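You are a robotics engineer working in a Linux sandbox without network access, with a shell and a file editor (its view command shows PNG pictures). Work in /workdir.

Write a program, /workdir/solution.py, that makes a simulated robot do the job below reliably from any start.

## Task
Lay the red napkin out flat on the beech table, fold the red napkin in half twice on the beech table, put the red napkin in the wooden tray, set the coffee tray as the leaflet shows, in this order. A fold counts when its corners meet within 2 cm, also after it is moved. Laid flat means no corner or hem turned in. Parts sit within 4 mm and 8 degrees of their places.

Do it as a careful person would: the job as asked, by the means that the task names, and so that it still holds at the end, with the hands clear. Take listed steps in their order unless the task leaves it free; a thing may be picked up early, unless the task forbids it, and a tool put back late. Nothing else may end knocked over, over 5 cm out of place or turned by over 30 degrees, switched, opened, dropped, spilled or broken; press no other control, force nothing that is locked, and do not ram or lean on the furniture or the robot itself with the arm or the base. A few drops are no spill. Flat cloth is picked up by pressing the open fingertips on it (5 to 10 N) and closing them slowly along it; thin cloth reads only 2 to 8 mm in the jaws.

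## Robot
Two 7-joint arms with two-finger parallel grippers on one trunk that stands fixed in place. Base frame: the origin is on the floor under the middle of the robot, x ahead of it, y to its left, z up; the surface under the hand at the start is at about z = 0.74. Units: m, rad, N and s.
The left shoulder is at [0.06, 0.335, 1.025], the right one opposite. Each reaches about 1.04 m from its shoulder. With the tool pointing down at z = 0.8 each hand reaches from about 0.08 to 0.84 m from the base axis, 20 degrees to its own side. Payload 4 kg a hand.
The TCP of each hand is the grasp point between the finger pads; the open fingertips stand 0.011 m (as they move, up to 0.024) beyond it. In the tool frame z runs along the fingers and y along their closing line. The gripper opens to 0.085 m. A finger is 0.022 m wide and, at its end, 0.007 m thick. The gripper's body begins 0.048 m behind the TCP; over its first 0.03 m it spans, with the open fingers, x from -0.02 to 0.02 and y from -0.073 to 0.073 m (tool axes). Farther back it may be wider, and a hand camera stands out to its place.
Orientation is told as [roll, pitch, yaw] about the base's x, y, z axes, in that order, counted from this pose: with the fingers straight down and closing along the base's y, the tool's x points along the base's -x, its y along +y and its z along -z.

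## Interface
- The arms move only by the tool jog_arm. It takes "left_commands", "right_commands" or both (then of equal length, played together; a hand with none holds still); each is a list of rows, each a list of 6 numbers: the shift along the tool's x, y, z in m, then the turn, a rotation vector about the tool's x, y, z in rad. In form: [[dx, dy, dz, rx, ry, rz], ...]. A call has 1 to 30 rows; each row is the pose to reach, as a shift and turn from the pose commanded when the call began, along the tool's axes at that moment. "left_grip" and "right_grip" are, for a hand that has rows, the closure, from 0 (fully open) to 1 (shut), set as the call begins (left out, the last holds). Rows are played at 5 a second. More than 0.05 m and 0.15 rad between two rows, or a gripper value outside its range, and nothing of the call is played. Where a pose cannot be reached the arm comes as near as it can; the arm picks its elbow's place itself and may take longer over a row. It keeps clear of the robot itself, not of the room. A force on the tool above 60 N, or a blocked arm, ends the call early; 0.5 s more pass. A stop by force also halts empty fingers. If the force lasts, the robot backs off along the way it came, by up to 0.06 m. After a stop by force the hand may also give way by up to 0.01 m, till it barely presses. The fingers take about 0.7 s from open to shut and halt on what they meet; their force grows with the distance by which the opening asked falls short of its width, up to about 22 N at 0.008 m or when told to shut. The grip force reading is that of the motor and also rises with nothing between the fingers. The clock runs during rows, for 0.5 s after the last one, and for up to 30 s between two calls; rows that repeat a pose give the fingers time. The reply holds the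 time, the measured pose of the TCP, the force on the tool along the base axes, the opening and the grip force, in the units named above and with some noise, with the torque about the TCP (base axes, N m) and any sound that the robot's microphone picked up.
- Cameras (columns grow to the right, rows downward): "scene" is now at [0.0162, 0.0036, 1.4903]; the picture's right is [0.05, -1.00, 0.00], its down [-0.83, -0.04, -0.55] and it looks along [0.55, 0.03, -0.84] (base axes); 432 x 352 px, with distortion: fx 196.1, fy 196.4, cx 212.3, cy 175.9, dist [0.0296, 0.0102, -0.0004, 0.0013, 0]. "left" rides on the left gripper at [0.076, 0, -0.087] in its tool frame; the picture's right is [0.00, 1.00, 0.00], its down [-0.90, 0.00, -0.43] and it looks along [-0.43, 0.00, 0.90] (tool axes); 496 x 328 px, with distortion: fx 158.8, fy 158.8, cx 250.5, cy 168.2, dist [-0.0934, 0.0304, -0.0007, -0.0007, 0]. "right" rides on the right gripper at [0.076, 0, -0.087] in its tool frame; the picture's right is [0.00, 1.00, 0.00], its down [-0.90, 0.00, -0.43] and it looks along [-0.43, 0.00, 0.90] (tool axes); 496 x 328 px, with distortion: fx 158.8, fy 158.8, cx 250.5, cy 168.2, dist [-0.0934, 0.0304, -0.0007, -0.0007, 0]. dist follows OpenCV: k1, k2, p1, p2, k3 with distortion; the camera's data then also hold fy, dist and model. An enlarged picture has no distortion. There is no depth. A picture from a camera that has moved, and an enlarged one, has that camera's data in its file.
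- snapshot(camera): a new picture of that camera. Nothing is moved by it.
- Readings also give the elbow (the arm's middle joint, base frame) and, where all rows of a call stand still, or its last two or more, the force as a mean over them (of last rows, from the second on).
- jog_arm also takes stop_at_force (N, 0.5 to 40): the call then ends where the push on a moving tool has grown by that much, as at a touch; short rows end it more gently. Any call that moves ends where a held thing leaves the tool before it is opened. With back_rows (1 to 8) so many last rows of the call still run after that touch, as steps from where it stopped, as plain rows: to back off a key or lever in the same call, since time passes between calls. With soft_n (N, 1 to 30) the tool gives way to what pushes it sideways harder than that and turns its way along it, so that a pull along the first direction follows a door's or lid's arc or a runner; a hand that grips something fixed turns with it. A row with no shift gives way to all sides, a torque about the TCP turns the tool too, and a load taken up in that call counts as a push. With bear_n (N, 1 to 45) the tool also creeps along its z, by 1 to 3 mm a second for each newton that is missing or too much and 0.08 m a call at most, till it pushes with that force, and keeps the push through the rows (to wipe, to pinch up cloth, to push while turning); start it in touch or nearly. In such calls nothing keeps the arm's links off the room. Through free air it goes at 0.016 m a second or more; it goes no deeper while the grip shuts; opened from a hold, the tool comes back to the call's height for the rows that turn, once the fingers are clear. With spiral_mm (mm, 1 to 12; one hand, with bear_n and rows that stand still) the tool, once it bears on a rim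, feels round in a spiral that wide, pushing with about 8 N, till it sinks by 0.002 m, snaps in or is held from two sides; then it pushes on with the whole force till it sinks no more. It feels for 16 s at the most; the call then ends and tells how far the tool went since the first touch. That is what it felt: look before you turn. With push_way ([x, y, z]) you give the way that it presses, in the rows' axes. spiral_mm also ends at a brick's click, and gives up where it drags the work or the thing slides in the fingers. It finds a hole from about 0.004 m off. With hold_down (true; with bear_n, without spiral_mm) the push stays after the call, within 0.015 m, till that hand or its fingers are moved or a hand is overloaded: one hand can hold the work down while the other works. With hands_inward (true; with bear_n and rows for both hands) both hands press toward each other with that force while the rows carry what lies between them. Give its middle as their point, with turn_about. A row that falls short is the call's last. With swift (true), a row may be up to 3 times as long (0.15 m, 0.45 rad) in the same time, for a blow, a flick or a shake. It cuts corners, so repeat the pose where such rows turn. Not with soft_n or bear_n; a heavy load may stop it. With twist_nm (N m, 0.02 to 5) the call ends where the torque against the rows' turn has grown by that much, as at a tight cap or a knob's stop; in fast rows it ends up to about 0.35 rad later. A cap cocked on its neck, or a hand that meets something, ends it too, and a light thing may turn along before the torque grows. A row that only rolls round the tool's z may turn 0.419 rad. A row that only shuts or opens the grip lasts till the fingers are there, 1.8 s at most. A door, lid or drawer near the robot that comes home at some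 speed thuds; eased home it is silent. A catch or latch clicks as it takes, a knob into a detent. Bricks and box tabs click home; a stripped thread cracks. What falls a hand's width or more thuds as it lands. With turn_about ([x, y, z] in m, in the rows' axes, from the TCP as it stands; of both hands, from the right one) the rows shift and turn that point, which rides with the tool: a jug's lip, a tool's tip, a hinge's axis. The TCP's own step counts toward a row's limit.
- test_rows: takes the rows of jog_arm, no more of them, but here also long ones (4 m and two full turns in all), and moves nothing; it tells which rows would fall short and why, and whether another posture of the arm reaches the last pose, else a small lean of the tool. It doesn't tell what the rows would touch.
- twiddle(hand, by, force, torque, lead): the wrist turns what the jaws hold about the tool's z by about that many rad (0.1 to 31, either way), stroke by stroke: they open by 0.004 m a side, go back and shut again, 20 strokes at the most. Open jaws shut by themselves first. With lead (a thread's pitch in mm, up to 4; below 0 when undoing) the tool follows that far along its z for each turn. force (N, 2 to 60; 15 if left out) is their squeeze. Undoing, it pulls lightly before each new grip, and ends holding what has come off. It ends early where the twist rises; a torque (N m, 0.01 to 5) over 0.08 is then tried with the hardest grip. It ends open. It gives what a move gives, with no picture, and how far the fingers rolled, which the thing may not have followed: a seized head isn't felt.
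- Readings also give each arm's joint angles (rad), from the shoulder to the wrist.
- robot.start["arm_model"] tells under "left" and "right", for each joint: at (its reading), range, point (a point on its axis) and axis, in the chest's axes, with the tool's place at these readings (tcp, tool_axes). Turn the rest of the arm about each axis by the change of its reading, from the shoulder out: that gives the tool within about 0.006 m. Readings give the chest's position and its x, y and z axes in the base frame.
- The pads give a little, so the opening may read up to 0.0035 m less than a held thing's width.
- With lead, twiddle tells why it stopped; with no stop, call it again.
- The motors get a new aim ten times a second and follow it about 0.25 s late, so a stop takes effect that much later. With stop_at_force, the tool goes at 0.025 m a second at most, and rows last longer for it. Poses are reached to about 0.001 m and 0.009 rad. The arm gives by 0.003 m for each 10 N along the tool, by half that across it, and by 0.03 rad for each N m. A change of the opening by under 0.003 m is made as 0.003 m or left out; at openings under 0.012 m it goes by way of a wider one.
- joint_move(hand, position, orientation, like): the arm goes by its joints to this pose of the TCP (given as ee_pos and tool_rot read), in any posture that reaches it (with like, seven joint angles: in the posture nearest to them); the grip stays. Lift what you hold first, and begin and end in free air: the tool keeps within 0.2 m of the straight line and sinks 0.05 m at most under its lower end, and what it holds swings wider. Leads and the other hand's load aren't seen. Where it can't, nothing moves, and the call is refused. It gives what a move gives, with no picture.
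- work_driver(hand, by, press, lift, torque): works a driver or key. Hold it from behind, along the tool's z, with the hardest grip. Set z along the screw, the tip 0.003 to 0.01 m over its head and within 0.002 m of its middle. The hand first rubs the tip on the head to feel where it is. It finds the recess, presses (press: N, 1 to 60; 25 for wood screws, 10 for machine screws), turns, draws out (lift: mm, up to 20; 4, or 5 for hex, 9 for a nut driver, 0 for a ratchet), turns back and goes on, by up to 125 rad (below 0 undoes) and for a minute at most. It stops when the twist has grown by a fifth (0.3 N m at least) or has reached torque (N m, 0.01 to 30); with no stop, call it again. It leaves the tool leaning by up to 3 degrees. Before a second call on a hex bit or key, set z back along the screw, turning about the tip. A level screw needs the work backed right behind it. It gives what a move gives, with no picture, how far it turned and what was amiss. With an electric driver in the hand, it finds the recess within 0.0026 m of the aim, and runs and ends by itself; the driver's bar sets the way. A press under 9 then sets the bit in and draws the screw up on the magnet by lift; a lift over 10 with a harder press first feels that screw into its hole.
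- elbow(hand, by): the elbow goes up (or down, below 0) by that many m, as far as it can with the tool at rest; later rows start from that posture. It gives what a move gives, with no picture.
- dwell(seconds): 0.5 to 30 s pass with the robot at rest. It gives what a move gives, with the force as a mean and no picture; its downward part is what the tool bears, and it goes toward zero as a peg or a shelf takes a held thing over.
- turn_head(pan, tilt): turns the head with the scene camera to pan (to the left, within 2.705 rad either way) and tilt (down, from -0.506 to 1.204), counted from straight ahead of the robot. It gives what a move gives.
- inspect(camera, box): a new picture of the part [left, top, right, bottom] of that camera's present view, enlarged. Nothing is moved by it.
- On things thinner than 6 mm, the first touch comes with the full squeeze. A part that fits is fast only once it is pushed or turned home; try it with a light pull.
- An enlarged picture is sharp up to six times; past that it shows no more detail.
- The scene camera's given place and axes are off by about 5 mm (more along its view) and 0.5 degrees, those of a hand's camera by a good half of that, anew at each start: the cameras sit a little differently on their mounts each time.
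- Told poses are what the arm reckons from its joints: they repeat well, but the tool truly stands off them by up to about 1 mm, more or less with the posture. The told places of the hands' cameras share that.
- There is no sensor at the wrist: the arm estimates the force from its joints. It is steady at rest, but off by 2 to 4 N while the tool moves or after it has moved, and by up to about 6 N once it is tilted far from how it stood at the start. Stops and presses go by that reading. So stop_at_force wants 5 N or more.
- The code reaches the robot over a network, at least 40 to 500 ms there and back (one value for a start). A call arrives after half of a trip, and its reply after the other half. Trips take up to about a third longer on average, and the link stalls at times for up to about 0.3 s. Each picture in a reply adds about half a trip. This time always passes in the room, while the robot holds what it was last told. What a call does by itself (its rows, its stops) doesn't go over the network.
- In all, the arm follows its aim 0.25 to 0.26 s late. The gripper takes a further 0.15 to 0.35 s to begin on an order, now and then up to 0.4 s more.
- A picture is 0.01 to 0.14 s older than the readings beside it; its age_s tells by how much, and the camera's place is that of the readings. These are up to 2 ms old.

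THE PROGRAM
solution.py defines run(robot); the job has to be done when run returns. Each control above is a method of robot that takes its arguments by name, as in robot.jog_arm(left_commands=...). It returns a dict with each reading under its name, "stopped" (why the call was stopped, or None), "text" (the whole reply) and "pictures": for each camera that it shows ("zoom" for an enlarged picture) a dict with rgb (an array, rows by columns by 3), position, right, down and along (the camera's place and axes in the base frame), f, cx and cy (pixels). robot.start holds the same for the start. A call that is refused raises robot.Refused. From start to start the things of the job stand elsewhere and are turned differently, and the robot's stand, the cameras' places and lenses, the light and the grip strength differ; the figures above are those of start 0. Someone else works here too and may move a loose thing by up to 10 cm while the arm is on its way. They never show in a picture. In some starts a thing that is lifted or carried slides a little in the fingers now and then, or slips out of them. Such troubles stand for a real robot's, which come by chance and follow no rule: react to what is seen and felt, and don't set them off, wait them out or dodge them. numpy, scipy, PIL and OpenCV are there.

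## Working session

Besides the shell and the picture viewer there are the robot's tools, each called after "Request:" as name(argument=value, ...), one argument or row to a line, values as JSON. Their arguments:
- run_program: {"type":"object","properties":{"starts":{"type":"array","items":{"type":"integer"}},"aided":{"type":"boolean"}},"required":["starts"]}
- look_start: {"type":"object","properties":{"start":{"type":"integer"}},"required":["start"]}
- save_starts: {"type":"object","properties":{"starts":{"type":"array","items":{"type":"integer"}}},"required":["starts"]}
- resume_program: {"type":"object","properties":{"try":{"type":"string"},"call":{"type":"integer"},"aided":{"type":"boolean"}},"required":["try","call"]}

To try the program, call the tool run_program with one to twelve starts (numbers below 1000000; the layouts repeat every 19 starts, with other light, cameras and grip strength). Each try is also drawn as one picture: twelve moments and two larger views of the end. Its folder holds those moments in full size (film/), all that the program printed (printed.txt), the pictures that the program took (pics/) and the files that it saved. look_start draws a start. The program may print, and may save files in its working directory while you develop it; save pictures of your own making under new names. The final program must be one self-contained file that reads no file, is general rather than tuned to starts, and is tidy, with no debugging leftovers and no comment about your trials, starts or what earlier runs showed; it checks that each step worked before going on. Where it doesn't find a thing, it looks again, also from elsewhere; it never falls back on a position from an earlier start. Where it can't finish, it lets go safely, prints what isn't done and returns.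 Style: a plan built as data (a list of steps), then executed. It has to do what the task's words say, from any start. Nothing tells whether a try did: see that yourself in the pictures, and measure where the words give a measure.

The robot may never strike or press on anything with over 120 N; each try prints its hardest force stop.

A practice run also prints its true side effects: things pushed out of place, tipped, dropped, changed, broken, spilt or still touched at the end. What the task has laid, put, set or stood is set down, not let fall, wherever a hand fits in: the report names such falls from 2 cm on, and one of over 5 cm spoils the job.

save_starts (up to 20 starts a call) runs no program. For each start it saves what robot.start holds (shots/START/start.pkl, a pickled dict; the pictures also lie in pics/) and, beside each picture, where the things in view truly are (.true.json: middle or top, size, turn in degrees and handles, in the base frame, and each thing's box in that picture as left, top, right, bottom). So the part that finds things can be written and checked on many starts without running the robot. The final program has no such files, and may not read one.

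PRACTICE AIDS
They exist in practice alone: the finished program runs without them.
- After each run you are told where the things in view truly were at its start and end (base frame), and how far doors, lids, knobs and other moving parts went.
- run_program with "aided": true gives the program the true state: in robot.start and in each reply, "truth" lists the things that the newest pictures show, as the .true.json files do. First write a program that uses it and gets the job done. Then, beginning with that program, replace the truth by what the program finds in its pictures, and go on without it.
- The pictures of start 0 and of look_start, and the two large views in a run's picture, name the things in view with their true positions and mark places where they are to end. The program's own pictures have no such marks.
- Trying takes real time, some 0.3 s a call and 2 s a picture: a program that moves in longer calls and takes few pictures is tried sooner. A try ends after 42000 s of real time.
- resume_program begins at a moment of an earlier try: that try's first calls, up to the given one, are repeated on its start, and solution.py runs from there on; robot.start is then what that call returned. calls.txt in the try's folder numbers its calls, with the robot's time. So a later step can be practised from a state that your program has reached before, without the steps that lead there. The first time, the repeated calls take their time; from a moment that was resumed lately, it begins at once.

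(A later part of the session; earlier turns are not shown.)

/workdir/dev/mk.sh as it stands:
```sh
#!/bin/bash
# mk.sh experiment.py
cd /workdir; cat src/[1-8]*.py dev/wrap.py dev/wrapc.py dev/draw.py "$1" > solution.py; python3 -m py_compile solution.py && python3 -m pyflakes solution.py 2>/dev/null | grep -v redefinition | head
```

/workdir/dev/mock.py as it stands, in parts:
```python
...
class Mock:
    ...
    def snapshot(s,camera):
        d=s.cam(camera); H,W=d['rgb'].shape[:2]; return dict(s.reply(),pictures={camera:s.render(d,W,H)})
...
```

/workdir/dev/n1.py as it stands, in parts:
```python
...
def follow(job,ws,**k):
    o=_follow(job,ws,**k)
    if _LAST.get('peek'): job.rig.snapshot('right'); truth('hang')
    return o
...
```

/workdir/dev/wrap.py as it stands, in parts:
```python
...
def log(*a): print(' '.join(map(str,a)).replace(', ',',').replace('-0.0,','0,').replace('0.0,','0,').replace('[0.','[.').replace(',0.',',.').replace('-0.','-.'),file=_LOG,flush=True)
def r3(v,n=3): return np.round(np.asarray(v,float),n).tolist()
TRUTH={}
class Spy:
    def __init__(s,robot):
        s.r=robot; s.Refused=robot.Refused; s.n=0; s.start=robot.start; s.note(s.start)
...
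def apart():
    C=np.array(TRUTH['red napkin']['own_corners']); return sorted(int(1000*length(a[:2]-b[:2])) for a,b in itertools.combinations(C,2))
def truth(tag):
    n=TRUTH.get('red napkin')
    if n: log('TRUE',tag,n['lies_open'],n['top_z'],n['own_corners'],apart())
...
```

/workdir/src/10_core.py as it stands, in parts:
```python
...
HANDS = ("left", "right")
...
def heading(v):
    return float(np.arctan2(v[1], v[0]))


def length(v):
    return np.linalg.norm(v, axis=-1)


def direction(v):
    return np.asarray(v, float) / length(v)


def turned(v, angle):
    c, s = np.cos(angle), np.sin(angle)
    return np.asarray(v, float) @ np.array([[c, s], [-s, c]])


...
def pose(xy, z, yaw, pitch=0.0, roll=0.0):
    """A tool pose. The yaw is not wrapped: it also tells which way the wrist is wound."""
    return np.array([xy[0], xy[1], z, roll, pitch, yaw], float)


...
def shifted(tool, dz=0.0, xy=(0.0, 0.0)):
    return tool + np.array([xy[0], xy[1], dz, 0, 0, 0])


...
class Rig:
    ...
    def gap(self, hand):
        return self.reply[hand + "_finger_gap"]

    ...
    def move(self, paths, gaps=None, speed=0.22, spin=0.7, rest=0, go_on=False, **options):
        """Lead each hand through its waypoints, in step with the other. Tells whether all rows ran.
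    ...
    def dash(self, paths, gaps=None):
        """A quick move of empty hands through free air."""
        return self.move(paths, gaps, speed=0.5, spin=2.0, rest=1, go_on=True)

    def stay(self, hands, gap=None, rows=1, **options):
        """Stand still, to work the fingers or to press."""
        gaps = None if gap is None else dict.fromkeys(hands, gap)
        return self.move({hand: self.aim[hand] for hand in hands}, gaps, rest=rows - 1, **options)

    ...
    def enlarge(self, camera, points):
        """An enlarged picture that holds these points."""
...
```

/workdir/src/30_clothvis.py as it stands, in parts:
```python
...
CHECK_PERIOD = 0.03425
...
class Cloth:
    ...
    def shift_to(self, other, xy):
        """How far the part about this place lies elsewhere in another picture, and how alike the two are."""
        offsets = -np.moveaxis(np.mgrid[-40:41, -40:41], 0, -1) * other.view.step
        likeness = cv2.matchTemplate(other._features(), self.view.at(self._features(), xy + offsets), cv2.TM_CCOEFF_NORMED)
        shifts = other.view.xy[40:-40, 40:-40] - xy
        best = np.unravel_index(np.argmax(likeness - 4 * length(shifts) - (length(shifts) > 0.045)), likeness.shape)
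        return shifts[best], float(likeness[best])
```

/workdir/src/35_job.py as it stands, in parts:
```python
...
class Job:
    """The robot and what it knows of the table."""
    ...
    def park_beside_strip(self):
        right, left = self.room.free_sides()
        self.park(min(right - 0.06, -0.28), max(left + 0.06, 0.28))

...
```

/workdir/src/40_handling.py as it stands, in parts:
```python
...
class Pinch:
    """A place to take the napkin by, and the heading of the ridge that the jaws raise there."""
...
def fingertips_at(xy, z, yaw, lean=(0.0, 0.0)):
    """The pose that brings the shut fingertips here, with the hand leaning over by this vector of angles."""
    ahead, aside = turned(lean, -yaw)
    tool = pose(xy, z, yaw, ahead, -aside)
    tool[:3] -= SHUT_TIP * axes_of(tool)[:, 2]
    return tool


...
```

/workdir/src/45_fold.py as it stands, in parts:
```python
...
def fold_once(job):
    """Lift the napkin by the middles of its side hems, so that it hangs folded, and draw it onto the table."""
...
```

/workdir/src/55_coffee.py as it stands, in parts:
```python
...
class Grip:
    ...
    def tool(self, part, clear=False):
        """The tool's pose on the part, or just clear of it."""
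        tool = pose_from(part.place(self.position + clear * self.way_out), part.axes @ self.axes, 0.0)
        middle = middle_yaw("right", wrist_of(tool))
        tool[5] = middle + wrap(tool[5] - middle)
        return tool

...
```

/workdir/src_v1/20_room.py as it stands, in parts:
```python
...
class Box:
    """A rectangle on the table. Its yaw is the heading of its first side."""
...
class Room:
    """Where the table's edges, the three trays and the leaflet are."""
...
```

View /tmp/m0.png

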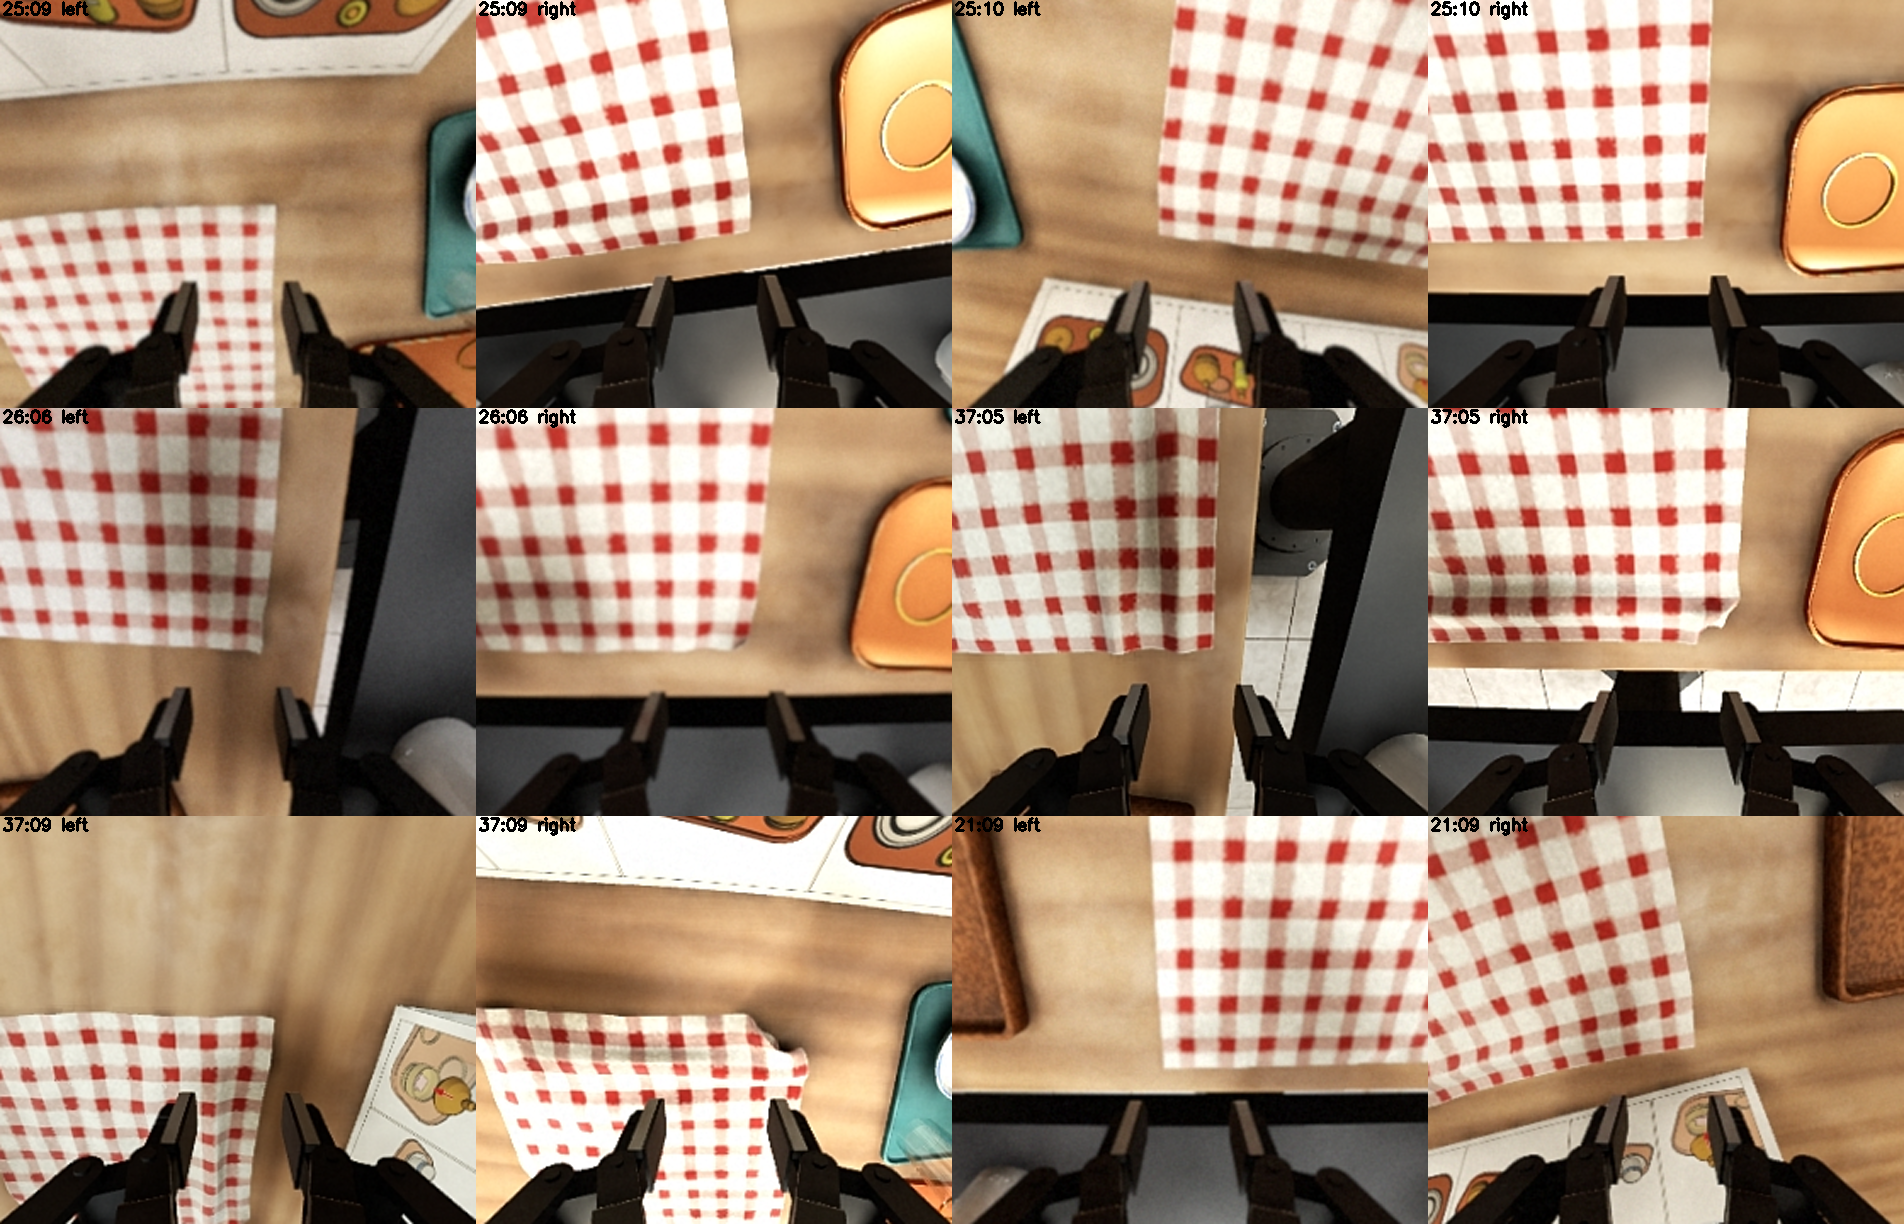

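```bash
cd /workdir; cat > dev/puck.py <<'E'
import sys,re,glob,numpy as np
run=sys.argv[1]
for d in sorted(glob.glob(f'runs/{run}_start*')):
    cyc=[]; 
    for l in open(d+'/log.txt'):
        if l.startswith('LOOK'): cyc.append({'tag':l.split()[1],'jogs':[]})
        elif not cyc: continue
        elif l.startswith('TRUE') and 'C' not in cyc[-1]: w=l.split(); cyc[-1]['C']=np.array(eval(w[4])); cyc[-1]['op']=float(w[2])
        elif l.startswith('PLAN'): w=l.split(); cyc[-1]['plan']=(w[4],int(w[6]),float(w[8]))
        elif l.startswith('TAKE'): cyc[-1]['take']=eval(l[5:])
        elif l.startswith('#') and 'jog' in l: cyc[-1]['jogs'].append(l)
    print(d)
    for a,b in zip(cyc,cyc[1:]):
        if b['op']<0.78: continue
        out='  %s %.2f>%.2f %s z %s>%s '%(a['tag'],a['op'],b['op'],a.get('plan'),(1000*a['C'][:,2]-740).round().astype(int).tolist(),(1000*b['C'][:,2]-740).round().astype(int).tolist())
        if 'take' in a and 'plan' in a:
            T=a['take']; line=np.subtract(T['left'][1],T['right'][1]) if len(T)==2 else None
            last=[j for j in a['jogs'] if 'bear_n' not in j and '_grip' not in j]
            sw=[j for j in a['jogs'] if "'bear_n': 4" in j]
            for h,(kind,spot,ridge,op) in T.items():
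                i=np.argmin(np.linalg.norm(a['C'][:,:2]-spot,axis=1)); r=np.radians(ridge)
                out+='| %s %s c%d %s '%(h[0],kind,i,'' if line is None else 'par' if abs(np.cos(r)*line[0]+np.sin(r)*line[1])/np.linalg.norm(line)>0.7 else 'perp')
                out+='Fz'+str([eval(re.search(h[0].upper()+r' \[.*?F(\[.*?\])',j)[1])[2] for j in sw if re.search(h[0].upper()+r' \[',j)])
        print(out.replace(', ',',').replace('.0',''))
E
python3 dev/puck.py 016
```

```text
runs/016_start19
runs/016_start21
  05 0.62>0.80 ('True',-1,-0.1) z [1,3,17,1]>[1,1,1,28] | l corner c1 par Fz[3,2]| r corner c0 par Fz[3,4]
  06 0.80>0.84 ('True',1,-1.55) z [1,1,1,28]>[1,1,1,21] | l corner c1 perp Fz[3,2]| r corner c2 par Fz[4,-1]
  07 0.84>0.93 ('False',1,1.47) z [1,1,1,21]>[4,6,1,1] | l corner c2 par Fz[2,4]| r hem c3 perp Fz[2,0]
  08 0.93>0.98 ('True',1,-1.5) z [4,6,1,1]>[6,3,1,11] | l corner c1 par Fz[4,2]| r corner c2 par Fz[4,4]
  09 0.98>0.99 ('True',1,-1.55) z [6,3,1,11]>[2,3,1,6] | l corner c0 par Fz[4,2]| r corner c1 par Fz[3,3]
  10 0.99>0.99 None z [2,3,1,6]>[2,3,1,6] 
runs/016_start22
  10 0.73>0.93 ('False',1,1.44) z [2,1,2,5]>[5,8,1,1] | l hem c2 perp Fz[1,2]| r corner c1 par Fz[1,4]
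runs/016_start23
  07 0.55>0.88 ('False',1,1.52) z [10,1,4,1]>[1,10,2,20] | l hem c1 perp Fz[3,1]| r corner c0 par Fz[3,5]
  08 0.88>0.85 ('False',1,1.31) z [1,10,2,20]>[4,12,8,1] | l hem c1 perp Fz[1,1]| r corner c2 par Fz[4,2]
  09 0.85>0.89 ('True',-1,05) z [4,12,8,1]>[1,11,2,1] | l corner c0 par Fz[1,2]| r corner c3 par Fz[0,5]
runs/016_start25
  02 0.59>0.90 ('True',-1,0.73) z [1,1,1,1]>[1,1,1,1] | l corner c3 par Fz[3,3]| r corner c0 par Fz[1,4]
  03 0.90>0.96 None z [1,1,1,1]>[1,2,1,1] 
  04 0.96>0.96 None z [1,2,1,1]>[1,2,1,1] 
  08 0.67>0.96 ('True',-1,-0.37) z [6,1,1,2]>[3,1,1,14] | l corner c2 par Fz[4,3]| r corner c1 par Fz[4,4]
  09 0.96>0.97 ('True',1,1.58) z [3,1,1,14]>[1,1,1,15] | l corner c0 par Fz[1,3]| r corner c1 par Fz[5,4]
  10 0.97>0.99 ('True',1,1.55) z [1,1,1,15]>[2,1,1,9] | l corner c1 par Fz[3,2]| r corner c2 par Fz[3,3]
  11 0.99>0.99 None z [2,1,1,9]>[2,1,1,9] 
runs/016_start26
  04 0.76>0.88 ('True',-1,-07) z [14,14,10,6]>[1,9,1,1] | l corner c0 par Fz[2,1]| r corner c1 par Fz[4,1]
  05 0.88>0.96 ('True',1,02) z [1,9,1,1]>[10,13,1,1] | l corner c3 par Fz[4,1]| r corner c2 par Fz[4,3]
  06 0.96>0.83 ('False',1,06) z [10,13,1,1]>[2,12,1,23] | l corner c0 par Fz[1,0]| r hem c1 perp Fz[2,2]
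runs/016_start28
  03 0.66>0.85 ('True',-1,-0.19) z [14,1,5,4]>[1,1,4,1] | l corner c2 par Fz[1,0]| r corner c1 par Fz[1,1]
  04 0.85>0.88 ('True',-1,-01) z [1,1,4,1]>[1,1,1,1] | l corner c2 par Fz[3,1]| r corner c1 par Fz[1,5]
  05 0.88>0.96 ('True',1,1.48) z [1,1,1,1]>[1,1,2,1] | l corner c0 par Fz[1,3]| r corner c1 par Fz[4,3]
  06 0.96>0.96 None z [1,1,2,1]>[1,1,2,1] 
runs/016_start30
  06 0.69>0.81 ('False',1,0.21) z [1,0,1,16]>[4,22,3,17] | l corner c2 par Fz[2,4]| r hem c3 perp Fz[3,1]
  07 0.81>0.82 ('False',1,-08) z [4,22,3,17]>[2,6,1,20] | l hem c1 perp Fz[-0,1]| r corner c0 par Fz[2,2]
  08 0.82>0.80 ('False',1,07) z [2,6,1,20]>[1,6,1,17] | l corner c2 par Fz[2,4]| r hem c3 perp Fz[1,1]
  09 0.80>0.84 ('True',-1,-03) z [1,6,1,17]>[1,1,4,1] | l corner c1 par Fz[4,2]| r corner c0 par Fz[6,3]
  10 0.84>0.97 ('True',1,-1.47) z [1,1,4,1]>[1,2,3,1] | l corner c1 perp Fz[3,-0]| r corner c2 par Fz[1,1]
runs/016_start31
  02 0.40>0.83 ('False',1,0.59) z [7,1,10,0]>[12,16,2,10] | l fold c3 perp Fz[4,0]| r corner c0 par Fz[3,4]
  03 0.83>0.80 ('False',1,0.26) z [12,16,2,10]>[1,17,6,1] | l corner c2 par Fz[3,2]| r hem c1 perp Fz[2,0]
  04 0.80>0.83 ('False',1,-01) z [1,17,6,1]>[6,14,1,1] | l hem c3 perp Fz[3,2]| r corner c0 par Fz[2,2]
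  05 0.83>0.91 ('True',-1,04) z [6,14,1,1]>[1,1,1,13] | l corner c2 par Fz[1,1]| r corner c1 par Fz[3,1]
  06 0.91>0.87 ('True',-1,-01) z [1,1,1,13]>[2,1,1,13] | l corner c2 par Fz[2,2]| r corner c1 par Fz[1,1]
  07 0.87>0.97 None z [2,1,1,13]>[2,7,1,14] 
  08 0.97>0.97 None z [2,7,1,14]>[2,7,1,14] 
runs/016_start33
  02 0.40>0.86 ('False',1,0.26) z [7,1,3,1]>[10,5,5,2] | l fold c3 par Fz[2,1]| r corner c0 par Fz[3,2]
  03 0.86>0.97 ('True',-1,0.13) z [10,5,5,2]>[4,1,1,5] | l corner c2 par Fz[2,2]| r corner c1 par Fz[3,1]
  04 0.97>0.99 None z [4,1,1,5]>[3,1,1,3] 
  05 0.99>0.99 None z [3,1,1,3]>[3,1,1,3] 
runs/016_start34
  04 0.56>0.84 ('False',1,1.78) z [1,6,2,26]>[13,1,1,1] | l hem c2 perp Fz[4,1]| r corner c1 par Fz[4,-0]
  05 0.84>0.93 ('True',-1,-0.22) z [13,1,1,1]>[8,2,2,1] | l corner c3 par Fz[2,3]| r corner c0 perp Fz[3,2]
  06 0.93>0.97 ('True',1,-06) z [8,2,2,1]>[7,2,1,1] | l corner c2 par Fz[4,4]| r corner c1 par Fz[3,2]
  07 0.97>0.97 None z [7,2,1,1]>[7,2,1,1] 
runs/016_start37
  04 0.69>0.93 ('True',-1,0.37) z [1,2,1,1]>[2,10,1,1] | l corner c2 par Fz[-0,2]| r corner c3 par Fz[2,2]
  05 0.93>0.78 ('False',1,04) z [2,10,1,1]>[1,3,1,4] | l corner c2 par Fz[4,-0]| r hem c3 perp Fz[4,2]
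  08 0.64>0.94 ('True',1,1.4) z [1,40,9,1]>[3,16,1,1] | l corner c0 perp Fz[3,5]| r corner c3 par Fz[2,2]
  09 0.94>0.79 ('False',1,-08) z [3,16,1,1]>[3,17,3,3] | l corner c0 par Fz[0,5]| r hem c3 perp Fz[2,1]
  10 0.79>0.97 ('False',1,-1.46) z [3,17,3,3]>[2,3,1,1] | l corner c1 par Fz[3,4]| r corner c0 par Fz[2,3]
```

```bash
cd /workdir; ls runs | tr '\n' ' ' | cut -c1-1500; echo; sed -n '112,118p' runs/009_start11/calls.txt | cut -c1-200; cat dev/e8body.py | head -80; sed -n '69,73p' runs/016_start33/calls.txt | cut -c1-150; grep -E "^(ROOM|SIDES)" runs/016_start33/log.txt runs/016_start34/log.txt
```

```text
002_start0 003_start0 003_start11 003_start2 003_start6 004_start0 004_start10 004_start12 004_start14 004_start2 004_start3 004_start4 004_start5 004_start7 004_start9 005_start0 005_start1 005_start10 005_start11 005_start13 005_start16 005_start17 005_start2 005_start3 005_start5 005_start8 005_start9 006_start11 007_start0 007_start1 007_start10 007_start11 007_start15 007_start16 007_start18 007_start2 007_start3 007_start5 007_start8 007_start9 008_start11 009_start11 010_start11 011_start11 012_start11 013_start11 014_start11 015_start100 015_start102 015_start103 015_start104 015_start105 015_start106 015_start109 015_start111 015_start95 015_start97 015_start98 015_start99 016_start19 016_start21 016_start22 016_start23 016_start25 016_start26 016_start28 016_start30 016_start31 016_start33 016_start34 016_start37 

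112 207.5 s snapshot
113 207.6 s snapshot
114 209.8 s jog_arm
115 209.9 s inspect
116 210.1 s inspect
117 212.0 s jog_arm
118 212.1 s snapshot
SPREADS=5
def corners_true():
    return np.array(TRUTH['red napkin']['own_corners'])[:,:2]
def close_up(job,hands,tag,r=0.06):
    rig=job.rig
    for h in hands:
        P=rig.snapshot(h); cv2.imwrite('top_%s%s.png'%(tag,h[0]),P.rgb[...,::-1])
    log('TRUE',tag,TRUTH['red napkin']['own_corners'],TRUTH['red napkin']['top_z'])
def side_view(job,tag):
    rig=job.rig; c=np.array(TRUTH['red napkin']['centre'])
    P=rig.enlarge('scene',c+0.19*np.array([(1,1,0),(1,-1,0),(-1,1,0),(-1,-1,0)])); cv2.imwrite('top_%ss.png'%tag,P.rgb[...,::-1])
    log('TRUE',tag,TRUTH['red napkin']['own_corners'],TRUTH['red napkin']['top_z'])
def pinch_at(job,spots,yaws,g,tag,force=7):
    rig=job.rig
    rig.dash({h:[leaned_pinch(h,spots[h],0.95,yaws[h]),leaned_pinch(h,spots[h],0.87,yaws[h])] for h in spots},dict.fromkeys(spots,g))
    close_up(job,spots,tag+'h')
    rig.move({h:leaned_pinch(h,spots[h],TABLE_Z+fingertip(g)+0.006,yaws[h]) for h in spots},speed=0.15)
    rig.stay(spots,rows=4,bear_n=force)
    rig.stay(spots,gap=0.0,rows=4,bear_n=force)

def tipped(xy,z,yaw,way,lean,pitch=0.0):
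    t=pose(xy,z,yaw,pitch,-lean*np.sign(unit(yaw+np.pi/2)@way)); t[:3]-=0.0245*axes_of(t)[:,2]; return t
def release(job,hands,way,tag):
    rig=job.rig
    rig.stay(hands,gap=0.02,rows=2)
    rig.move({h:[shifted(rig.aim[h],0.0,way*0.045),shifted(rig.aim[h],0.07,way*0.06)] for h in hands},speed=0.1)

def zoom(job,h,tag,r=0.045):
    rig=job.rig; rig.snapshot(h); t=rig.aim[h]; p=t[:3]+0.0245*axes_of(t)[:,2]; p[2]=max(p[2]-0.02,0.742)
    P=rig.enlarge(h,p+r*np.array([(1,1,0),(1,-1,0),(-1,1,0),(-1,-1,0)])); cv2.imwrite('top_%s%s.png'%(tag,h[0]),P.rgb[...,::-1])
    log('TRUE',tag,TRUTH['red napkin']['own_corners'],TRUTH['red napkin']['top_z'])
def go(job,ws,**k):
    rig=job.rig
    if not rig.move({h:[w[h] for w in ws] for h in ws[0]},**k): rig.move(ws[-1],**k)
def spread_of(): C=corners_true(); return max(length(a-b) for a in C for b in C)
def fold2(job):
    rig=job.rig; Y=np.array([0,1.0])
    C=corners_true(); L=(C[1]+C[2])/2; R=(C[0]+C[3])/2; line=direction(L-R); w=turned(line,-np.pi/2); yaw=heading(w)
    hem=(L+R)/2; crease=hem+0.148*w; g=G; P=PITCH; ys={'right':yaw,'left':yaw+np.pi}; spots={'right':hem+INSET*w,'left':crease-0.015*w}
    rig.dash({h:[tipped(spots[h]+SIDE[h]*0.02*w,0.88,ys[h],Y,0,P),tipped(spots[h],0.78,ys[h],Y,0,P)] for h in HANDS},dict.fromkeys(HANDS,g))
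    go(job,[{h:tipped(spots[h],0.742-0.0245+fingertip(g),ys[h],Y,0,P) for h in HANDS}],speed=0.1)
    rig.stay(HANDS,rows=4,bear_n=FORCE); rig.stay(HANDS,gap=0.0,rows=4,bear_n=FORCE); zoom(job,'right','E2')
    def two(s,z,lean): return {h:tipped(spots[h]+s*line,z,ys[h],Y,lean,P) for h in HANDS}
    H=0.93-g/2; go(job,[two(0,H,0)],speed=0.15,rest=1); zoom(job,'right','E3',0.07)
    if 0.0016<rig.gap('right')<0.0026: return None
    go(job,[two(-0.17,H,0.4)],speed=0.15,rest=3)
    go(job,[two(-0.15,H-0.028,0.4),two(-0.04,H-0.068,0.4),two(0.02,0.79,0.4),two(0.055,0.755,0.4)],speed=0.12,rest=1)
    zoom(job,'right','E35',0.1); release(job,HANDS,line,'E'); return spots,line,w
def carry(job,spots,line,w):
    rig=job.rig; cloth=look_at_napkin(job); side_view(job,'E4')
    edge=(spots['left']+spots['right'])/2; edge=edge+line*(((cloth.outline-edge)@line)[np.abs((cloth.outline-edge)@w)<0.03].max()+0.006); log('edge',r3(edge))
    yaw=heading(w); g=0.06 if SCRAPE else 0.085; spot=edge-(0.051-g/2 if SCRAPE else 0.0735)*line
    rig.dash({'left':[pose(spot,0.95,yaw),pose(spot,0.82,yaw)]},{'left':g}); zoom(job,'left','C0',0.09)
    rig.move({'left':tipped(spot,0.746-0.0245+fingertip(g),yaw,line,0.09*SCRAPE)},speed=0.12); rig.stay(['left'],rows=4,bear_n=7 if SCRAPE else 10)
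    for k in range(4*SCRAPE):
        g-=0.015; rig.move({'left':shifted(rig.aim['left'],xy=-0.0075*line)},{'left':max(g,0)},speed=0.02,bear_n=7)
        if k==1: zoom(job,'left','C1')
    if not SCRAPE: rig.stay(['left'],gap=0.0,rows=4,bear_n=10)
    zoom(job,'left','C2'); at=rig.aim['left'][:2].copy()
    tray=np.array(TRUTH['wooden tray']['centre'][:2]); ty=wrap(np.radians(TRUTH['wooden tray']['yaw']),np.pi/2); way=unit(ty+np.pi/2)
    if SCRAPE:
        go(job,[{'left':tipped(at-0.03*line,0.82,yaw,line,0)},{'left':tipped(at-0.06*line,0.89,yaw,line,0)}],speed=0.15,rest=2); side_view(job,'C3')
        go(job,[{'left':tipped(tray+way*s,z,ty,way,l)} for s,z,l in ((-0.16,0.89,0),(-0.15,0.85,0),(-0.08,0.815,0),(-0.02,0.785,0),(0.03,0.752,0))],speed=0.12,rest=1)
        rig.stay(['left'],rows=2,bear_n=4); log('x'); zoom(job,'left','C35',0.1)
        for k in range(3): rig.move({'left':shifted(rig.aim['left'],xy=0.009*way)},{'left':0.018*(k+1)},speed=0.025,bear_n=4)
    else:
        go(job,[{'left':tipped(at,0.85,yaw,line,0)}],speed=0.15,rest=2); side_view(job,'C3')
        go(job,[{'left':tipped(tray,z,ty,way,0)} for z in (0.85,0.752)],speed=0.12,rest=1); zoom(job,'left','C35',0.1)
        rig.stay(['left'],rows=2,bear_n=10); rig.stay(['left'],gap=0.085,rows=6,bear_n=10)
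    rig.move({'left':shifted(rig.aim['left'],0.1)},speed=0.12)
    close_up(job,['left'],'C4'); job.park(-0.3,0.1); side_view(job,'C5')
def run(robot):
    job=Job(Spy(robot)); log('START',_time.time())
    try:
        job.room=Room(job.rig.snapshot('scene')); o=fold2(job)
        if o: carry(job,*o)
    except Exception: log(_tb.format_exc()); print(_tb.format_exc()[-300:])
    log('END',_time.time())
69 118.2 s jog_arm
70 120.3 s jog_arm
71 120.3 s inspect
72 121.7 s jog_arm
73 121.7 s inspect
runs/016_start33/log.txt:ROOM 0.2059999999999999 0.546 {'crockery tray': ([.528,-.398],-76),'wooden tray': ([.376,.29],-104),'leaflet': ([.741,-.134],-80),'coffee tray': ([.304,-.362],-84)} {'left': [-.8,-.5,4.8,0,0,.0],'right': [-1.0,.2,-3.3,0,0,.0],'scene': [-10,0,0,0,0,.0]}
runs/016_start33/log.txt:SIDES (np.float64(-.22984512833389192),np.float64(0.24057525535787247))
runs/016_start34/log.txt:ROOM 0.20499999999999996 0.6499999999999999 {'crockery tray': ([.527,-.31],-78),'wooden tray': ([.431,.234],-86),'leaflet': ([.725,.068],-94),'coffee tray': ([.311,-.306],-90)} {'left': [-1.2,1.0,5.0,0,0,.0],'right': [-.2,.5,-2.8,0,0,.0],'scene': [10,4.2,-2.7,0,0,.0]}
runs/016_start34/log.txt:SIDES (np.float64(-.15819846327324913),np.float64(0.3443015367267509))
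```

```bash
cd /workdir; for d in runs/01[0-4]*; do echo == $d; grep -hE "^(TRUE|START|END)" $d/log.txt | cut -c1-150 | head -14; done
```

```text
== runs/010_start11
START 1798640849.987827
TRUE Ah [[.231,-.092,.749],[.22,.197,.741],[.513,.197,.744],[.502,-.093,.741]] 0.756
TRUE Hh [[.281,-.083,.747],[.296,.203,.741],[.354,.196,.741],[.308,-.084,.741]] 0.757
TRUE H1 [[.333,-.094,.741],[.295,.191,.741],[.354,.184,.741],[.312,-.067,.748]] 0.77
TRUE H2 [[.301,-.098,.749],[.295,.191,.741],[.353,.185,.741],[.304,-.073,.74]] 0.764
TRUE E1 [[.296,-.094,.753],[.296,.189,.741],[.353,.185,.741],[.304,-.073,.741]] 0.763
TRUE E2 [[.286,-.085,.744],[.28,.165,.741],[.34,.179,.741],[.309,-.08,.741]] 0.76
TRUE E2 [[.286,-.085,.744],[.28,.165,.741],[.34,.179,.741],[.309,-.08,.741]] 0.76
TRUE E3 [[.31,.046,.749],[.291,.045,.784],[.417,.096,.743],[.399,0,.741]] 0.911
TRUE E3 [[.311,.049,.749],[.292,.048,.782],[.417,.096,.743],[.399,0,.741]] 0.911
TRUE E4 [[.272,-.13,.741],[.282,-.103,.741],[.424,-.027,.741],[.417,-.073,.74]] 0.837
TRUE C0 [[.272,-.13,.741],[.282,-.103,.741],[.424,-.027,.741],[.417,-.073,.74]] 0.837
TRUE C1 [[.272,-.131,.742],[.284,-.103,.741],[.422,-.025,.741],[.417,-.075,.74]] 0.814
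TRUE C2 [[.271,-.135,.742],[.287,-.102,.741],[.405,-.033,.741],[.414,-.08,.74]] 0.812
== runs/011_start11
START 1798655570.2802486
TRUE E1 [[.292,-.113,.745],[.292,.177,.744],[.291,.18,.743],[.291,-.108,.741]] 0.748
TRUE E2 [[.291,-.093,.745],[.301,.162,.741],[.306,.172,.744],[.291,-.091,.741]] 0.764
TRUE E2 [[.291,-.093,.745],[.301,.162,.741],[.306,.172,.744],[.291,-.091,.741]] 0.764
TRUE E3 [[.302,.006,.767],[.302,.034,.772],[.33,.047,.741],[.34,.038,.741]] 0.914
END 1798655759.3179293
== runs/012_start11
START 1798656054.8770437
TRUE E2 [[.28,-.07,.745],[.286,.142,.741],[.29,.153,.744],[.279,-.067,.741]] 0.773
TRUE E25 [[.282,-.062,.746],[.283,.14,.741],[.289,.153,.744],[.281,-.058,.741]] 0.802
TRUE E3 [[.285,.008,.77],[.292,.029,.757],[.299,.028,.741],[.288,.033,.769]] 0.906
END 1798656328.0556135
== runs/013_start11
START 1798662545.102683
TRUE E2 [[.283,-.084,.745],[.289,.151,.744],[.29,.157,.744],[.281,-.08,.741]] 0.771
TRUE E3 [[.281,.001,.78],[.29,.026,.778],[.295,.028,.761],[.281,.026,.778]] 0.922
TRUE E35 [[.281,-.03,.748],[.285,-.021,.741],[.295,-.04,.742],[.283,-.028,.741]] 0.78
TRUE E4 [[.281,-.03,.749],[.285,-.021,.741],[.295,-.04,.742],[.283,-.028,.741]] 0.755
TRUE C0 [[.281,-.03,.749],[.285,-.021,.741],[.295,-.04,.742],[.283,-.028,.741]] 0.755
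TRUE C1 [[.281,-.033,.749],[.285,-.024,.741],[.295,-.043,.741],[.282,-.031,.741]] 0.763
TRUE C2 [[.277,-.032,.748],[.281,-.023,.741],[.289,-.043,.741],[.278,-.03,.741]] 0.77
TRUE C3 [[.28,-.021,.789],[.292,.024,.777],[.287,.015,.77],[.285,.013,.786]] 0.915
TRUE C35 [[.329,.392,.754],[.334,.388,.746],[.331,.384,.751],[.327,.398,.751]] 0.779
TRUE C4 [[.328,.397,.754],[.335,.39,.746],[.331,.386,.751],[.327,.401,.75]] 0.771
TRUE C5 [[.328,.397,.754],[.335,.39,.746],[.331,.386,.751],[.327,.401,.75]] 0.771
END 1798663227.1594007
== runs/014_start11
START 1798663318.3139539
TRUE E2 [[.287,-.092,.745],[.289,.156,.743],[.291,.164,.744],[.286,-.09,.741]] 0.762
TRUE E3 [[.298,.006,.762],[.287,.027,.776],[.32,.041,.741],[.344,.021,.741]] 0.914
TRUE E35 [[.304,-.047,.743],[.274,-.016,.75],[.351,-.063,.751],[.373,-.061,.745]] 0.771
TRUE E4 [[.304,-.047,.743],[.274,-.016,.75],[.351,-.064,.751],[.372,-.061,.745]] 0.767
TRUE C0 [[.304,-.047,.743],[.274,-.016,.75],[.351,-.064,.751],[.372,-.061,.745]] 0.767
TRUE C2 [[.315,-.01,.753],[.279,.004,.755],[.334,-.034,.744],[.348,-.036,.746]] 0.788
TRUE C3 [[.306,.005,.821],[.305,.018,.787],[.33,.03,.773],[.343,.027,.774]] 0.886
TRUE C35 [[.357,.426,.751],[.357,.452,.746],[.378,.462,.745],[.388,.456,.746]] 0.797
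TRUE C4 [[.348,.397,.752],[.359,.451,.746],[.379,.458,.745],[.392,.442,.746]] 0.784
TRUE C5 [[.348,.397,.752],[.359,.451,.746],[.379,.458,.745],[.392,.442,.746]] 0.784
END 1798664042.2913451
```

```bash
cd /workdir; python3 - <<'E'
p='src/30_clothvis.py'; s=open(p).read()
s=s.replace("best = np.unravel_index(np.argmax(likeness - 4 * length(shifts) - (length(shifts) > 0.045)), likeness.shape)",
"best = np.unravel_index(np.argmax(likeness - 2 * (length(shifts) > CHECK_PERIOD / 2)), likeness.shape)")
open(p,'w').write(s)
E
cat > dev/x0.py <<'E'
X=np.array([1.0,0]); Y=np.array([0,1.0])
def C3(): return np.array(TRUTH['red napkin']['own_corners'])
def peek(job,tag,hands=('right',),scene=False):
    rig=job.rig
    for h in hands:
        P=rig.snapshot(h); cv2.imwrite('top_%s%s.png'%(tag,h[0]),cv2.resize(P.rgb[:,60:440,::-1],None,fx=1.3,fy=1.3,interpolation=cv2.INTER_CUBIC))
    if scene or not hands:
        c=np.array(TRUTH['red napkin']['centre']); P=rig.enlarge('scene',c+0.16*np.array([(1,1,0),(1,-1,0),(-1,1,0),(-1,-1,0)])); cv2.imwrite('top_%ss.png'%tag,P.rgb[...,::-1])
    truth(tag); C=C3(); print(tag,(1000*(C-[0,0,0.74])).round().astype(int).tolist(),'gaps %.1f %.1f'%(1000*rig.gap('left'),1000*rig.gap('right')),apart()[-1])
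def setup(robot):
    job=Job(Spy(robot)); log('START',_time.time()); rig=job.rig
    rig.camera_error['left'][:3]=(-.0008,-.0005,.0048); rig.camera_error['right'][:3]=(-.001,.0002,-.0033); rig.camera_error['scene'][:3]=(-.010,0,0)
    room=job.room=Room.__new__(Room); room.front,room.left=0.206,0.546
    room.things={'crockery tray':Box((.528,-.398),np.radians(-76),(.27,.19)),'wooden tray':Box((.376,.39),np.radians(-104),(.245,.245)),'leaflet':Box((.741,-.134),np.radians(-80),(.42,.2)),'coffee tray':Box((.304,-.362),np.radians(-84),(.25,.15))}
    rig.snapshot('scene')
    if 'wooden tray' in TRUTH: room.things['wooden tray'].centre=np.array(TRUTH['wooden tray']['centre'][:2])
    return job
def strip():
    C=C3()[:,:2]; o=np.argsort(C[:,1]); R,L=C[o[:2]].mean(0),C[o[2:]].mean(0); line=direction(L-R); return L,R,line,turned(line,-np.pi/2)
def scoop(job,cloth,edges,outs,yaws,leans,inner=0.046,outer=0.008,force=7,tag='S'):
    rig=job.rig; g=inner+outer
    P={h:Pinch(edges[h]-outs[h]*(inner-g/2),yaws[h],g,leans[h]+0.06*outs[h]) for h in edges}
    rig.dash({h:[pose(0.7*rig.aim[h][:2]+0.3*p.spot,0.97,p.ridge),p.tool(h,0.12),p.tool(h,0.06)] for h,p in P.items()},dict.fromkeys(P,g))
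    rig.move({h:p.tool(h,0.007) for h,p in P.items()},speed=0.12); rig.stay(P,rows=4,bear_n=force)
    for k in (2,1,0): rig.move({h:shifted(rig.aim[h],xy=-outs[h]*g/6) for h in P},dict.fromkeys(P,g*k/3),speed=0.02,bear_n=force)
    return {h:edges[h]-outs[h]*inner for h in edges}
def run(robot):
    job=setup(robot)
    try: body(job)
    except Exception: log(_tb.format_exc()); print(_tb.format_exc()[-400:])
    log('END',_time.time())
E
cat > dev/x1.py <<'E'
def body(job):
    rig=job.rig
    fold_once(job); print('half at call',rig.robot.n); peek(job,'A',())
    L,R,line,w=strip(); yaw=heading(w)
    edges={'right':R+0.014*w,'left':R+0.134*w}; yaws={'right':yaw,'left':yaw+np.pi}; leans={'right':-0.06*w,'left':0.06*w}
    tips=scoop(job,None,edges,dict.fromkeys(HANDS,-line),yaws,leans); peek(job,'B',HANDS)
    half=length(L-R)/2-0.046
    def two(s,z,lean): return {h:fingertips_at(tips[h]+(half+s)*line,z,yaws[h],leans[h]+lean*line) for h in HANDS}
    follow(job,[two(-0.08,0.785,0),two(-0.04,0.82,0.1),two(0,0.83,0.2)],speed=0.12,rest=1); peek(job,'C',HANDS)
    follow(job,[two(0.04,0.82,0.35),two(0.078,0.785,0.5),two(0.095,0.755,0.6)],speed=0.12,rest=1); peek(job,'D',HANDS)
    rig.stay(HANDS,gap=0.03,rows=2); peek(job,'E',HANDS)
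    rig.move({h:[shifted(rig.aim[h],0.005,line*0.035),shifted(rig.aim[h],0.08,line*0.04)] for h in HANDS},speed=0.08,go_on=True); peek(job,'F',HANDS)
    job.park_beside_strip(); peek(job,'G',())
E
cat dev/x0.py dev/x1.py > /tmp/x.py; dev/mk.sh /tmp/x.py; grep -n "own_corners\|'centre'" -r shots/0/pics/*scene*.true.json | head -3
```

```text
1:{"time_s": 0.0, "things": [{"name": "red napkin", "centre": [0.348, 0.021, 0.762], "corners": [[0.426, -0.014, 0.764], [0.424, 0.062, 0.763], [0.229, 0.039, 0.75], [0.225, -0.015, 0.753]], "top_z": 0.807, "own_corners": [[0.337, 0.018, 0.741], [0.433, 0.04, 0.741], [0.354, 0.007, 0.788], [0.227, 0.003, 0.741]], "lies_open": 0.21, "box": [199, 187, 227, 240]}, {"name": "beech table", "top": [0.6, 0.03, 0.74], "size": [1.23, 0.79], "yaw": -90.0}, {"name": "wooden tray inside", "top": [0.395, 0.237, 0.745], "size": [0.226, 0.226], "yaw": -120.0}, {"name": "copper coffee tray", "centre": [0.305, -0.269, 0.745], "size": [0.25, 0.15, 0.011], "yaw": -94.0, "tilt": 0, "foot_top_z": [0.74, 0.751], "box": [254, 203, 322, 246]}, {"name": "coffee saucer", "centre": [0.54, -0.227, 0.754], "size": [0.092, 0.092, 0.02], "yaw": -78.0, "tilt": 0, "foot_top_z": [0.744, 0.764], "box": [259, 162, 280, 179]}, {"name": "small water tumbler", "centre": [0.441, -0.219, 0.78], "size": [0.05, 0.048, 0.072], "yaw": -78.0, "tilt": 0, "foot_top_z": [0.744, 0.816], "box": [265, 177, 280, 196]}, {"name": "brass sweet dish", "centre": [0.462, -0.298, 0.757], "size": [0.054, 0.054, 0.027], "yaw": -78.0, "tilt": 0, "foot_top_z": [0.744, 0.771], "box": [282, 180, 296, 192]}, {"name": "lemon cologne bottle", "centre": [0.493, -0.353, 0.784], "size": [0.03, 0.03, 0.08], "yaw": -78.0, "tilt": 0, "foot_top_z": [0.744, 0.824], "box": [296, 171, 308, 185]}, {"name": "guest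 cup", "centre": [0.577, -0.352, 0.772], "size": [0.073, 0.057, 0.055], "yaw": -78.0, "tilt": 0, "foot_top_z": [0.744, 0.799], "box": [288, 155, 306, 171]}, {"name": "domed dish lid", "centre": [0.486, -0.415, 0.767], "size": [0.055, 0.055, 0.046], "yaw": -78.0, "tilt": 0, "foot_top_z": [0.744, 0.79], "box": [308, 178, 321, 189]}, {"name": "crockery tray", "centre": [0.52, -0.305, 0.744], "size": [0.27, 0.19, 0.009], "yaw": -78.0, "tilt": 0, "foot_top_z": [0.74, 0.749], "box": [253, 157, 324, 200]}, {"name": "wooden tray", "centre": [0.395, 0.237, 0.754], "size": [0.24, 0.24, 0.028], "yaw": -120.0, "tilt": 0, "foot_top_z": [0.74, 0.768], "box": [120, 163, 201, 235]}, {"name": "coffee tray leaflet", "centre": [0.74, -0.052, 0.873], "size": [0.42, 0.193, 0.265], "yaw": -82.0, "tilt": 0, "foot_top_z": [0.74, 1.005], "box": [186, 83, 283, 157]}]}
```

Request:
resume_program(
  try="016_start33",
  call=71,
  aided=true,
)

```text
start 33: the program ran to its end; ended at 167 s after 37 calls; force stops 0; side effects: guest basket was pushed out of place; picture: runs/017_start33/film.png
truly, at the start (base frame, m): red napkin middle [0.363, -0.114, 0.758], its own corners [[0.373, -0.104, 0.741], [0.487, -0.116, 0.742], [0.338, -0.164, 0.773], [0.219, -0.091, 0.741]], 27% lying open; beech table top [0.6, -0.07, 0.74], turned -90.0 degrees; wooden tray inside top [0.376, 0.291, 0.745], turned -103.0 degrees; copper coffee tray middle [0.303, -0.367, 0.745], turned -84.0 degrees; coffee saucer middle [0.543, -0.323, 0.754], turned -75.0 degrees; small water tumbler middle [0.443, -0.32, 0.78], turned -75.0 degrees; brass sweet dish middle [0.468, -0.398, 0.757], turned -75.0 degrees; lemon cologne bottle middle [0.502, -0.451, 0.784], turned -75.0 degrees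; guest cup middle [0.618, -0.442, 0.772], turned -17.0 degrees; domed dish lid middle [0.498, -0.513, 0.767], turned -75.0 degrees; crockery tray middle [0.526, -0.402, 0.744], turned -75.0 degrees; coffee tray leaflet middle [0.737, -0.135, 0.873], turned -81.0 degrees; wooden tray middle [0.376, 0.291, 0.754], turned -103.0 degrees
truly, at the end (base frame, m): red napkin middle [0.346, 0.077, 0.744], its own corners [[0.286, 0.128, 0.758], [0.29, 0.115, 0.757], [0.288, 0.16, 0.742], [0.288, 0.16, 0.741]], 26% lying open; beech table top [0.6, -0.07, 0.74], turned -90.0 degrees; wooden tray inside top [0.375, 0.388, 0.745], turned -103.0 degrees; copper coffee tray middle [0.303, -0.367, 0.745], turned -84.0 degrees; coffee saucer middle [0.543, -0.323, 0.754], turned -75.0 degrees; small water tumbler middle [0.443, -0.32, 0.78], turned -75.0 degrees; brass sweet dish middle [0.468, -0.398, 0.757], turned -75.0 degrees; lemon cologne bottle middle [0.502, -0.451, 0.784], turned -75.0 degrees; guest cup middle [0.618, -0.442, 0.772], turned -17.0 degrees; domed dish lid middle [0.498, -0.513, 0.767], turned -75.0 degrees; wooden tray middle [0.375, 0.388, 0.754], turned -103.0 degrees; crockery tray middle [0.526, -0.402, 0.744], turned -75.0 degrees; coffee tray leaflet middle [0.737, -0.135, 0.873], turned -81.0 degrees
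half at call 14
A [[286, -150, 1], [286, -150, 3], [283, 146, 2], [283, 145, 1]] gaps 20.1 20.1 296
B [[292, -105, 3], [295, -105, 4], [282, 146, 2], [283, 145, 1]] gaps 1.7 3.3 251
C [[290, -3, 89], [293, -2, 91], [282, 146, 2], [283, 145, 1]] gaps 1.7 3.3 149
D [[289, 93, 14], [292, 94, 16], [282, 146, 2], [283, 145, 1]] gaps 1.7 3.3 53
E [[289, 79, 21], [290, 90, 7], [283, 148, 7], [285, 148, 1]] gaps 29.7 30.0 69
F [[286, 128, 18], [290, 115, 17], [288, 160, 2], [288, 160, 1]] gaps 29.7 30.0 45
G [[286, 128, 18], [290, 115, 17], [288, 160, 2], [288, 160, 1]] gaps 29.7 30.0 45
```

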